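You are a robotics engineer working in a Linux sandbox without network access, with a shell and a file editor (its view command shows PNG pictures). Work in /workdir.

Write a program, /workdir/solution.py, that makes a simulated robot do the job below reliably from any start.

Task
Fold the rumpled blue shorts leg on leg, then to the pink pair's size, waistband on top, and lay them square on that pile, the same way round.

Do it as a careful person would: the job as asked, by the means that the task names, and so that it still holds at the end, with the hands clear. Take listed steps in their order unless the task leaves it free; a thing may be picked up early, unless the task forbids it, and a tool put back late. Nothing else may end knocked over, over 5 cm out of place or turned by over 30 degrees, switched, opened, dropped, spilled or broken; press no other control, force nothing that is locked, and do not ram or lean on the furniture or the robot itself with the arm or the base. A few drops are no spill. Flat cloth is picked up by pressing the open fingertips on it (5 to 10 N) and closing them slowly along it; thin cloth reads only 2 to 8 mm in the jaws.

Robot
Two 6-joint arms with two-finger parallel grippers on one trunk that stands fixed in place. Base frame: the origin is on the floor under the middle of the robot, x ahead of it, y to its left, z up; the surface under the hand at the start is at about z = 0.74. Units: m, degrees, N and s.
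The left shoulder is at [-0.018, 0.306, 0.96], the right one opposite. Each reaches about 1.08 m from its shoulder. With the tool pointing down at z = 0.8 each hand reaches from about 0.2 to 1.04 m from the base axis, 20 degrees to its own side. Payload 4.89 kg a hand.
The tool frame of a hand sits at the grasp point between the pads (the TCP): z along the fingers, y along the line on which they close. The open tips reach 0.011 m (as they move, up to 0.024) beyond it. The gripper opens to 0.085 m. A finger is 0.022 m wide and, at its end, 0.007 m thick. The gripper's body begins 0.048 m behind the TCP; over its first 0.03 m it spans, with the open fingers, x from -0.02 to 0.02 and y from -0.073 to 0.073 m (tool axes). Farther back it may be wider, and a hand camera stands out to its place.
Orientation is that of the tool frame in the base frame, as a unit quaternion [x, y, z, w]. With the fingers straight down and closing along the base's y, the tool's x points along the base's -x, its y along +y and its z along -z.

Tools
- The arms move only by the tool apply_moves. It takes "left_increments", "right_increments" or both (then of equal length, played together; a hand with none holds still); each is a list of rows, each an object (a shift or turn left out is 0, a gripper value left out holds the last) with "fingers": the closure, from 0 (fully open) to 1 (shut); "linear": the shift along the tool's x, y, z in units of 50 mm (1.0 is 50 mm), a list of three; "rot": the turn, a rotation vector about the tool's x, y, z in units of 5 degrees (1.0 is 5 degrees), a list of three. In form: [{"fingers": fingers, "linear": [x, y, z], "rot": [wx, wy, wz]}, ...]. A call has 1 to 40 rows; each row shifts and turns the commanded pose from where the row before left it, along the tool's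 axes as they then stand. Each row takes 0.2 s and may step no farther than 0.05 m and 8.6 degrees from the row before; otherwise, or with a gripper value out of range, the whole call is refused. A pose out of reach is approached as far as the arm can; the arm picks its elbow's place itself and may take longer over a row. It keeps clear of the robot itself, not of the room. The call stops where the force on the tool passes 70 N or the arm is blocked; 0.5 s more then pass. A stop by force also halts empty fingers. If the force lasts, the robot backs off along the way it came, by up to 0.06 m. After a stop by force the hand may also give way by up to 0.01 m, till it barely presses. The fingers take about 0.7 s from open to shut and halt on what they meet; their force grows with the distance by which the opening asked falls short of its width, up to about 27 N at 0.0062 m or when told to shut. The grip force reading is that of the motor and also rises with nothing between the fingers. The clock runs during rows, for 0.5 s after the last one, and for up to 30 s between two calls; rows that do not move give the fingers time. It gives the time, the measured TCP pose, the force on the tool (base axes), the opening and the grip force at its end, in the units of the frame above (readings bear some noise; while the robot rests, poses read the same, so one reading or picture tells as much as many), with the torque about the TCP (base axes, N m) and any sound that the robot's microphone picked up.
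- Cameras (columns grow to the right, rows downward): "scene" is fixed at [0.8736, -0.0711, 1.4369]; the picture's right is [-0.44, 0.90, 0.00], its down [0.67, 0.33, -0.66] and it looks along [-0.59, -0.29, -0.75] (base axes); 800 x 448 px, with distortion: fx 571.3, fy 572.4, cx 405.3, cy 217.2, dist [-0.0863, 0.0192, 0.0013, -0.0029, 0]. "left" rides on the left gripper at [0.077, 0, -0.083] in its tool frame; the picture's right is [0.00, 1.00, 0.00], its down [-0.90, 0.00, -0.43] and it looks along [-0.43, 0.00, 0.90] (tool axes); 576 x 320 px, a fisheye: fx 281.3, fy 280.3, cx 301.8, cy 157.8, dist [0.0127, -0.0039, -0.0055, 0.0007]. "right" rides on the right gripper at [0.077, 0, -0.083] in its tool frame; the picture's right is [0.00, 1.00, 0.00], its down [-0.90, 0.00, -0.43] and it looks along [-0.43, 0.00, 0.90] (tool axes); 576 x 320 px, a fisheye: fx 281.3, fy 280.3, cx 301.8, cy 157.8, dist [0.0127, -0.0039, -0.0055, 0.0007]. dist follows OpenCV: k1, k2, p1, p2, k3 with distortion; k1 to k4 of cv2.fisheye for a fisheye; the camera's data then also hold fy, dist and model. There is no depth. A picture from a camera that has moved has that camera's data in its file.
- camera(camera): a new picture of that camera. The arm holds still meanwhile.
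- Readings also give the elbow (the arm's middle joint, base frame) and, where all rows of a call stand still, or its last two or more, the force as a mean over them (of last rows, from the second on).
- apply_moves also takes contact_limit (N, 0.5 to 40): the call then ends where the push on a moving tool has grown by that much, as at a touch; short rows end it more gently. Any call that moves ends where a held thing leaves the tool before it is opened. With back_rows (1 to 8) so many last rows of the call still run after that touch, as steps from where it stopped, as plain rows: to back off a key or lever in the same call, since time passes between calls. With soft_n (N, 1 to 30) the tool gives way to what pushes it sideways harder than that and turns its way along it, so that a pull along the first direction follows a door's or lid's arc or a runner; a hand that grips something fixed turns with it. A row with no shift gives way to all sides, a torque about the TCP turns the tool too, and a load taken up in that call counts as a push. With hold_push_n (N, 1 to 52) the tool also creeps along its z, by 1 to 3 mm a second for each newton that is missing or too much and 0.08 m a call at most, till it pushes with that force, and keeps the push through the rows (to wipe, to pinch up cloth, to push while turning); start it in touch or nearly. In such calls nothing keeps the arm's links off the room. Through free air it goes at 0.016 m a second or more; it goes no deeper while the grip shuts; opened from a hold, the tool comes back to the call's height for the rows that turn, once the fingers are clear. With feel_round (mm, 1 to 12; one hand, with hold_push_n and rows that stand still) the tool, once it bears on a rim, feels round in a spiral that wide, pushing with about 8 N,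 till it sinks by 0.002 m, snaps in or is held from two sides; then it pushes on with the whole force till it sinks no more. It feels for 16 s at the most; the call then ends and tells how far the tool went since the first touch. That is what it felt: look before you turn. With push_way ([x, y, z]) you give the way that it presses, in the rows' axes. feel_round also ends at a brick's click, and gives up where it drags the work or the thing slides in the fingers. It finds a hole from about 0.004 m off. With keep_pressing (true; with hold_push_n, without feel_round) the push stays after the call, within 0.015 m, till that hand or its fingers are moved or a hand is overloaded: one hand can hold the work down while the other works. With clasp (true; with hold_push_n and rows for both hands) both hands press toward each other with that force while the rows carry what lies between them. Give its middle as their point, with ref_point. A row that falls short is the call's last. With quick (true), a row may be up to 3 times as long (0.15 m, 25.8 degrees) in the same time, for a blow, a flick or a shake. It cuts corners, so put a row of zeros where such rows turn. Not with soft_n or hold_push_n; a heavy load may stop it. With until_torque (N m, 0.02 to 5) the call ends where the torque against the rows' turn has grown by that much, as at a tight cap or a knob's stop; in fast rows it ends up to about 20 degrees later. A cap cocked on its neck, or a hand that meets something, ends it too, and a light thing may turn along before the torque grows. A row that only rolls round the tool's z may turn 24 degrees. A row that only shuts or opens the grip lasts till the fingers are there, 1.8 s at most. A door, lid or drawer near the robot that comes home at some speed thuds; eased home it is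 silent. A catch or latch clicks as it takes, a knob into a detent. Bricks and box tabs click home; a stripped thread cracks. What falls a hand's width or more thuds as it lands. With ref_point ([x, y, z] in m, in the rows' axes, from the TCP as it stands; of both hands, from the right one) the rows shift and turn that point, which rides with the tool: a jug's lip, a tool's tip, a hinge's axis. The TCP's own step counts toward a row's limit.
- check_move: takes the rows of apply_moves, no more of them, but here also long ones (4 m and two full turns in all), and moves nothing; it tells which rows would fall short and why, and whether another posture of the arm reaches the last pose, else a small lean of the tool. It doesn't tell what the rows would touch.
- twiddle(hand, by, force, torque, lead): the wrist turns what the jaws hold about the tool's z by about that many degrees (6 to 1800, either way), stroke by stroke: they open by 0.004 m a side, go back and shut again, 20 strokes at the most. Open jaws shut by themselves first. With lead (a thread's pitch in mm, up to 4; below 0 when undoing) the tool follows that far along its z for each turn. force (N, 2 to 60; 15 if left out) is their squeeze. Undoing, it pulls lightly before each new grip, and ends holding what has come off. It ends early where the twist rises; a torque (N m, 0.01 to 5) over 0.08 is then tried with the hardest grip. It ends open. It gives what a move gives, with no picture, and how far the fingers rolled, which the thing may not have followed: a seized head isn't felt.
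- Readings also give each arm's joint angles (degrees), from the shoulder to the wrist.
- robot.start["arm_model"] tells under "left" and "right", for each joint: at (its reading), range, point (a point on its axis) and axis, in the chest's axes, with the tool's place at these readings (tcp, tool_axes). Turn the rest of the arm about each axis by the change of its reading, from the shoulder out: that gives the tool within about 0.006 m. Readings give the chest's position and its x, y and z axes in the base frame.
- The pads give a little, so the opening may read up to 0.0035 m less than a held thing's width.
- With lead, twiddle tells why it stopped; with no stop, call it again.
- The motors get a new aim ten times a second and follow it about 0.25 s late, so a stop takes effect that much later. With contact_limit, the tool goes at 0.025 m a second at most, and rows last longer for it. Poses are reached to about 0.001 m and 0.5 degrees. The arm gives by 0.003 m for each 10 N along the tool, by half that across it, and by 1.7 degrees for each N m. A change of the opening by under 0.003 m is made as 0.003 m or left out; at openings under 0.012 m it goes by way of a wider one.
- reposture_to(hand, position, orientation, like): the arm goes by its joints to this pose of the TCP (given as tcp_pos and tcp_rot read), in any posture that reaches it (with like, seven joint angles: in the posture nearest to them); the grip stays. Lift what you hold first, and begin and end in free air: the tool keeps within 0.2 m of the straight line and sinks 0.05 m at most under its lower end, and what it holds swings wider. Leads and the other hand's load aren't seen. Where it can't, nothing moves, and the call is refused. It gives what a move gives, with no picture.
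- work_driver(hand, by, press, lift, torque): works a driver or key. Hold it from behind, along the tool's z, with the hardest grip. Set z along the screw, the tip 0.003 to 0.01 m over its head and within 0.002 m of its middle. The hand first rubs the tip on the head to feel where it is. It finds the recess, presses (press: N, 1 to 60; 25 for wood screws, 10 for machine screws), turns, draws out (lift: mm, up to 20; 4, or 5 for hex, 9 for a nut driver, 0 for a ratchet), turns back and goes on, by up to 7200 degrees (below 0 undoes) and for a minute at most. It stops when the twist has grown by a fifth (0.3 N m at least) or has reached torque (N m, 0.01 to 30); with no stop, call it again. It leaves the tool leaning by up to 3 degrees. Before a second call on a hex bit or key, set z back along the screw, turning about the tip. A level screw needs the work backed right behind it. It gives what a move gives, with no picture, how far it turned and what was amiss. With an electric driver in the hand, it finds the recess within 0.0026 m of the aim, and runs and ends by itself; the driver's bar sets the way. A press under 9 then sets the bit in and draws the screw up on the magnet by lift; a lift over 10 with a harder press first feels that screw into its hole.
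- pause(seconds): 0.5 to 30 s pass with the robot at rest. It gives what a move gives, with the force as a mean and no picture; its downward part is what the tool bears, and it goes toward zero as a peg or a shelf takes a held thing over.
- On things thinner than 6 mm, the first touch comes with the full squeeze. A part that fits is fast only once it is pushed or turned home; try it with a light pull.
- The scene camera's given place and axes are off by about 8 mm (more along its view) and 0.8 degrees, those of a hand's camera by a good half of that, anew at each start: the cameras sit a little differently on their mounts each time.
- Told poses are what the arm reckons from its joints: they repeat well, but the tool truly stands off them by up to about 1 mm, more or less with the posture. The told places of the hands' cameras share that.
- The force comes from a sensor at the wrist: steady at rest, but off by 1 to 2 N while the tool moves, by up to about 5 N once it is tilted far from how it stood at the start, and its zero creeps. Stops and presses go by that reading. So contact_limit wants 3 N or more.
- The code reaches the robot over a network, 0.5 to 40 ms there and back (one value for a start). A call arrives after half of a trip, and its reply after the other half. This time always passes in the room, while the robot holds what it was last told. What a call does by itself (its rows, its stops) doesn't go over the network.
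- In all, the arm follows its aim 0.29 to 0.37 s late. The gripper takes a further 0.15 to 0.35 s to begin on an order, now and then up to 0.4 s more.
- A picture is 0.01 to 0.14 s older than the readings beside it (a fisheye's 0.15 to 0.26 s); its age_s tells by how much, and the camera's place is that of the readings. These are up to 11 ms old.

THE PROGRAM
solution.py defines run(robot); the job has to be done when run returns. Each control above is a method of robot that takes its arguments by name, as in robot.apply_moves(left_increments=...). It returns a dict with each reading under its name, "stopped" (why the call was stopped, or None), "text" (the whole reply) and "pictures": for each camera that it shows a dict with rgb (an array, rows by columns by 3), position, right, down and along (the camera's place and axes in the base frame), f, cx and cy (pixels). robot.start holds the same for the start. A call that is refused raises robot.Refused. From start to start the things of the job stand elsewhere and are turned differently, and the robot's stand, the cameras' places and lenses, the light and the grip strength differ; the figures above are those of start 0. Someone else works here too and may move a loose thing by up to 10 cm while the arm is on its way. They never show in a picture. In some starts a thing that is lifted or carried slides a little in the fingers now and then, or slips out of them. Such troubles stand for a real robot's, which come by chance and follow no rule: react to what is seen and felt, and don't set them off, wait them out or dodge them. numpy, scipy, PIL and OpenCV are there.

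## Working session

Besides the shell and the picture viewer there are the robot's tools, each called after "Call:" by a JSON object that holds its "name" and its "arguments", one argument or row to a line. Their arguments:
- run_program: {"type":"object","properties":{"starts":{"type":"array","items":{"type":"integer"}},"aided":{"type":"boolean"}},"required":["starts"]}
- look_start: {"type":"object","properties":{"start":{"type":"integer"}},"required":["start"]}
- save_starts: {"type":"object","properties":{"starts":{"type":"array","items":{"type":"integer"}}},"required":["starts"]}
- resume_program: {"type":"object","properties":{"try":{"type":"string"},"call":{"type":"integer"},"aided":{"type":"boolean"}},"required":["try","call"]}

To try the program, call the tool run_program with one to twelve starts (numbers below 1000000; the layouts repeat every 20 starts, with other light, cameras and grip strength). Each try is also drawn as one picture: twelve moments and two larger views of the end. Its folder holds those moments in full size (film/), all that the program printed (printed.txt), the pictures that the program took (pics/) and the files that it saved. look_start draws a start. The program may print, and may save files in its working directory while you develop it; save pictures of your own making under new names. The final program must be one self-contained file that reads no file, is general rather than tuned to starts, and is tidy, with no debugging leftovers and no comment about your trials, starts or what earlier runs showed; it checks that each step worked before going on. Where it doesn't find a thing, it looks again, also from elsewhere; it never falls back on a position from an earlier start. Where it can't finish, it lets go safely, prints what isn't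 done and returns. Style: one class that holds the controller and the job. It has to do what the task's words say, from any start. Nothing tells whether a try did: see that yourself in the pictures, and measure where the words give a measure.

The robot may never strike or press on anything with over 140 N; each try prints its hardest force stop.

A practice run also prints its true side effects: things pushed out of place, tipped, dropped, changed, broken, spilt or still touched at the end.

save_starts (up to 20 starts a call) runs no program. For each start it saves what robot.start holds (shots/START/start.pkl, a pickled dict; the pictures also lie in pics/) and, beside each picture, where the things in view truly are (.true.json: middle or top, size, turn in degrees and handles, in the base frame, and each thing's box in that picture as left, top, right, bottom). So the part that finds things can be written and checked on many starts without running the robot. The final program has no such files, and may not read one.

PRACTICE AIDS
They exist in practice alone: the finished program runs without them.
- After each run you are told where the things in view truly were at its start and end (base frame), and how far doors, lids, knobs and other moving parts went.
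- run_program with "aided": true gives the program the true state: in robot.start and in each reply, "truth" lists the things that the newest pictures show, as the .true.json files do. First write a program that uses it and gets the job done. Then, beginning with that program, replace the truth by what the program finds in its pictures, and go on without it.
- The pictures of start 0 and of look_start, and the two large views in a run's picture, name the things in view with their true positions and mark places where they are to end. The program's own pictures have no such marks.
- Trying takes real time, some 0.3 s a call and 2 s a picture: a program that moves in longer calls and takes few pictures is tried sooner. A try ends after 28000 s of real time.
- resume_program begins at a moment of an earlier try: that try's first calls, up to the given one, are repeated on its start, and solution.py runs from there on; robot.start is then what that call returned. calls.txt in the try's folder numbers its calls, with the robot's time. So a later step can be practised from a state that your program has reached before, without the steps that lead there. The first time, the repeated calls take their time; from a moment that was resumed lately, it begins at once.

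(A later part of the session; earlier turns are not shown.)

View /workdir/dev/m1.png

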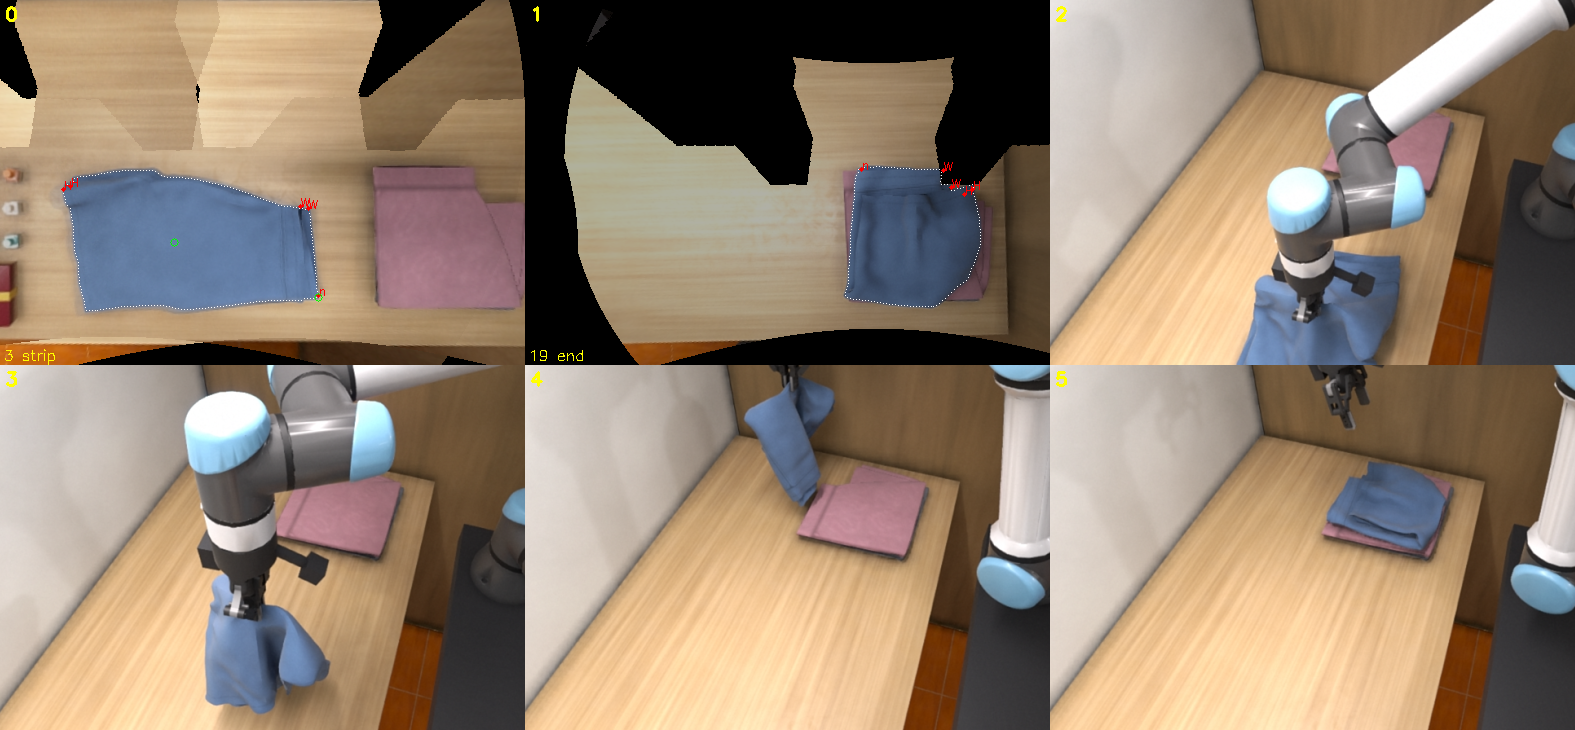

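```bash
cd /workdir && ls && ls dev && cat dev/core.py
```

```text
dev
pics
runs
shots
solution.py
start0
core.py
dbg.py
e1.py
e2.py
e3.py
e4.py
e5.py
e6.py
e7.py
e8.py
e9.py
fake.py
geo.py
j1.py
j2.py
j3.py
kin.py
last.py
lib.py
m1.png
m2.png
mont.py
o.png
resume_tail.py
t1.py
v.py
import cv2
import numpy as np
from scipy import ndimage, optimize
from scipy.spatial.transform import Rotation as Rot

HANDS = ("left", "right")
SIDE = {"left": 1.0, "right": -1.0}
OTHER = {"left": "right", "right": "left"}
TABLE = 0.74
CELL = 0.002
JAW = 0.085
TIP = 0.023
STRETCHED = 0.80


def unit(v):
    return np.asarray(v, float) / (np.linalg.norm(v) + 1e-12)


def heading(v):
    return float(np.degrees(np.arctan2(v[1], v[0])))


def toward(angle):
    return np.array([np.cos(np.radians(angle)), np.sin(np.radians(angle))])


def left_of(v):
    return np.array([-v[1], v[0]])


def wrap(angle, period=360.0):
    return (angle + period / 2) % period - period / 2


def above(xy, height):
    return np.array([xy[0], xy[1], TABLE + height])


def tool(yaw=0.0, pitch=0.0, roll=0.0):
    """Fingers down; pitch swings them toward the heading `yaw`, roll to its left."""
    return Rot.from_euler("ZYX", [yaw, -pitch, roll], degrees=True).as_matrix() @ np.diag([-1.0, 1.0, -1.0])


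def shoulder(hand):
    return np.array([0.06, 0.42 * SIDE[hand], 0.96])


def bearing(hand, p):
    return heading(np.asarray(p)[:2] - shoulder(hand)[:2])


def forearm_end(hand, p, R):
    """Where the forearm meets the wrist when the tool has this pose."""
    wrist = p - 0.242 * R[:, 2]
    d = wrist - shoulder(hand)
    angle = heading(d) + SIDE[hand] * np.degrees(np.arcsin(min(0.134 / np.hypot(d[0], d[1]), 1.0)))
    across = np.append(left_of(toward(angle)), 0.0)
    return wrist - 0.1 * unit(np.cross(R[:, 2], across)) + 0.134 * SIDE[hand] * across


def extension(hand, p, R):
    return np.linalg.norm(forearm_end(hand, p, R) - shoulder(hand))


def leaned(hand, p, R):
    """The pose with the fingers leaned outward by as little as brings it into reach."""
    axis = np.append(-left_of(toward(bearing(hand, p))), 0.0)
    for lean in range(0, 101, 2):
        Q = Rot.from_rotvec(np.radians(lean) * axis).as_matrix() @ R
        if extension(hand, p, Q) < STRETCHED - 0.02:
            break
    return p, Q


def project(pic, points):
    """Pixels of base-frame points in a hand camera's fisheye picture, and their angle off its axis."""
    d = points - pic["position"]
    x, y, z = d @ pic["right"], d @ pic["down"], d @ pic["along"]
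    r = np.hypot(x, y) + 1e-12
    angle = np.arctan2(r, z)
    bent = angle * np.polyval([*pic["dist"][3::-1], 1.0], angle ** 2) / r
    return np.stack([pic["f"] * x * bent + pic["cx"], pic["fy"] * y * bent + pic["cy"]], -1), angle


def finger_mask(pic, p, R):
    """The pixels that the open fingers of the camera's own hand may cover."""
    mask = np.zeros(pic["rgb"].shape[:2], np.uint8)
    for s in (-1, 1):
        for xs, ys, zs in (((-0.016, 0.016), (0.037, 0.057), (-0.03, 0.015)),
                           ((-0.02, 0.022), (0.034, 0.072), (-0.05, -0.022))):
            box = np.array([[x, s * y, z] for x in xs for y in ys for z in zs])
            cv2.fillConvexPoly(mask, cv2.convexHull(project(pic, p + box @ R.T)[0].astype(np.int32)), 1)
    return mask


class TopView:
    """Hand-camera pictures merged into a map of one level plane."""

    def __init__(self, pictures, low, high, height):
        self.low = np.asarray(low, float)
        xs, ys = (np.arange(a, b, CELL) for a, b in zip(low, high))
        self.xy = np.stack(np.meshgrid(xs, ys, indexing="ij"), -1)
        plane = np.dstack([self.xy, np.full(self.xy.shape[:2], TABLE + height)])
        total = np.zeros(plane.shape, np.float32)
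        weights = np.zeros(plane.shape[:2], np.float32)
        for pic in pictures:
            pixels, angle = project(pic, plane)
            pixels = pixels.astype(np.float32)
            seen = (cv2.remap(1 - pic["hidden"], pixels, None, cv2.INTER_NEAREST) > 0) & (angle < 0.98)
            weight = seen / np.sum((plane - pic["position"]) ** 2, -1) ** 4
            total += cv2.remap(pic["rgb"], pixels, None, cv2.INTER_LINEAR, borderMode=cv2.BORDER_REPLICATE) * weight[..., None]
            weights += weight
        self.seen = weights > 0
        self.rgb = total / np.maximum(weights, 1e-6)[..., None]

    def blue(self):
        rgb = cv2.GaussianBlur(self.rgb, (0, 0), 0.8)
        r, g, b = rgb.transpose(2, 0, 1)
        return largest((b - r) / (b + r + 10) > 0.08)


def largest(mask):
    mask = cv2.morphologyEx(mask.astype(np.uint8), cv2.MORPH_OPEN, np.ones((3, 3), np.uint8))
    labels, count = ndimage.label(mask)
    if count == 0:
        return mask > 0
    return ndimage.binary_fill_holes(labels == 1 + np.argmax(np.bincount(labels.ravel())[1:]))


class Shape:
    """The outline of a patch in a top view."""

    def __init__(self, view, mask):
        self.view, self.mask = view, mask
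        self.points = view.xy[mask]
        self.area = len(self.points) * CELL ** 2
        self.centre = self.points.mean(0)
        contour = max(cv2.findContours(mask.astype(np.uint8), cv2.RETR_EXTERNAL, cv2.CHAIN_APPROX_NONE)[0], key=len)
        self.outline = view.xy[contour[:, 0, 1], contour[:, 0, 0]]

    def near(self, p, radius):
        return self.points[np.linalg.norm(self.points - p, axis=1) < radius]

    def inward(self, p, radius=0.05):
        return unit(self.near(p, radius).mean(0) - p)

    def hull(self):
        return cv2.convexHull(self.outline.astype(np.float32))[:, 0].astype(float)

    def sharpest(self):
        return min(self.hull(), key=lambda p: len(self.near(p, 0.03)) / 0.03 ** 2 + len(self.near(p, 0.06)) / 0.06 ** 2)

    def extreme(self, direction):
        return self.outline[np.argmax(self.outline @ direction)]


class Core:
    def __init__(self, robot):
        self.robot = robot
        self.state = robot.start

    def note(self, *a):
        pass

    def pose(self, hand):
        return np.array(self.state[hand + "_tcp_pos"]), Rot.from_quat(self.state[hand + "_tcp_rot"]).as_matrix()

    def send(self, rows, **options):
        self.state = self.robot.apply_moves(**{h + "_increments": r for h, r in rows.items()}, **options)
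        return not self.state["stopped"]

    def move(self, goals, speed=0.22, opening=None, **options):
        """Takes the hands together through their lists of (position, orientation)."""
        step = speed * 0.2
        turn = 16.0 if step > 0.05 else 8.0
        if step > 0.05:
            options["quick"] = True
        at = {h: self.pose(h) for h in goals}
        rows = {h: [] for h in goals}
        for leg in zip(*goals.values()):
            to = dict(zip(goals, leg))
            shift = {h: to[h][0] - at[h][0] for h in goals}
            spin = {h: Rot.from_matrix(at[h][1].T @ to[h][1]).as_rotvec(degrees=True) for h in goals}
            n = int(max(max(np.linalg.norm(shift[h]) / step, np.linalg.norm(spin[h]) / turn) for h in goals)) + 1
            for h in goals:
                for i in range(n):
                    R = at[h][1] @ Rot.from_rotvec(spin[h] * i / n, degrees=True).as_matrix()
                    rows[h].append({"linear": (R.T @ shift[h] / n / 0.05).tolist(), "rot": (spin[h] / n / 5).tolist()})
                    if opening is not None:
                        rows[h][-1]["fingers"] = 1 - opening / JAW
            at = to
        count = len(next(iter(rows.values())))
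        return all(self.send({h: r[i:i + 40] for h, r in rows.items()}, **options) for i in range(0, count, 40))

    def picture(self, hand):
        pic = dict(self.robot.camera(camera=hand)["pictures"][hand])
        pic["hidden"] = finger_mask(pic, *self.pose(hand))
        return pic

    def look_pose(self, hand, xy, height):
        """A pose from which the hand's camera, that high over the table, has xy a little above its picture's middle."""
        for pitch in range(-20, 31, 2):
            R = tool(0, pitch)
            camera = above(xy, height) - [height * np.tan(np.radians(pitch + 23)), 0, 0]
            p = camera - R @ [0.077, 0, -0.083]
            if extension(hand, p, R) < STRETCHED - 0.01:
                break
        return p, R

    def survey(self, height=0.006):
        middle = np.array([self.near + 0.3, self.mid])
        self.move({h: [self.look_pose(h, middle + [0, 0.165 * SIDE[h]], 0.54)] for h in HANDS}, speed=0.45, opening=JAW)
        view = TopView([self.picture(h) for h in HANDS], (self.near - 0.05, self.mid - 0.65), (self.near + 0.68, self.mid + 0.4), height)
        return Shape(view, view.blue())

    def grasp_pose(self, hand, xy, jaws, free=0.0, later=0.0, base=0.0):
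        """The pose that sets the fingertips on xy, closing along the heading `jaws` give or take `free` degrees."""
        options = []
        for off in np.arange(-free, free + 1, 10.0):
            yaw = bearing(hand, xy) - later / 2 + wrap(jaws + 90 + off - bearing(hand, xy) + later / 2, 180)
            for pitch in range(-32, 33, 4):
                R = tool(yaw, pitch)
                p = above(xy, base + 0.003 + 0.011 * abs(np.sin(np.radians(pitch)))) - TIP * R[:, 2]
                over = max(extension(hand, p, R) - STRETCHED, 0)
                options.append((abs(pitch) + 0.7 * abs(off) + 1e4 * over, yaw, p, R))
        cost, yaw, p, R = min(options, key=lambda o: o[0])
        return {"p": p, "R": R, "yaw": yaw, "ok": cost < 200}

    def fingers(self, hands, widths, **options):
        self.send({h: [{"fingers": 1 - w / JAW} for w in widths] for h in hands}, **options)

    def push(self, hand):
        return -np.dot(self.state[hand + "_ft_force"], self.pose(hand)[1][:, 2])

    def pinch(self, grasps, opening=0.04, press=6.0, hover=0.008):
        self.move({h: [leaned(h, g["p"] + [0, 0, 0.08] - 0.03 * g["R"][:, 2], g["R"])] for h, g in grasps.items()}, speed=0.45, opening=opening)
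        self.move({h: [(g["p"] - hover * g["R"][:, 2], g["R"])] for h, g in grasps.items()}, speed=0.15)
        light = list(grasps)
        for _ in range(4):
            self.fingers(light, [opening] * 5, hold_push_n=press)
            light = [h for h in light if self.push(h) < 0.6 * press]
            if not light:
                break
        self.fingers(grasps, list(np.arange(opening - 0.01, 0.0145, -0.01)) + [0.0032])
        self.fingers(grasps, [0.0])

    def holds(self, hand):
        return self.state[hand + "_grip_width"] > 0.0008

    def release(self, hands, opening=0.045):
        self.send({h: [{"fingers": 1 - opening / JAW}] for h in hands})
        self.move({h: [leaned(h, self.pose(h)[0] + [0, 0, 0.07] - 0.03 * self.pose(h)[1][:, 2], self.pose(h)[1])] for h in hands})
```

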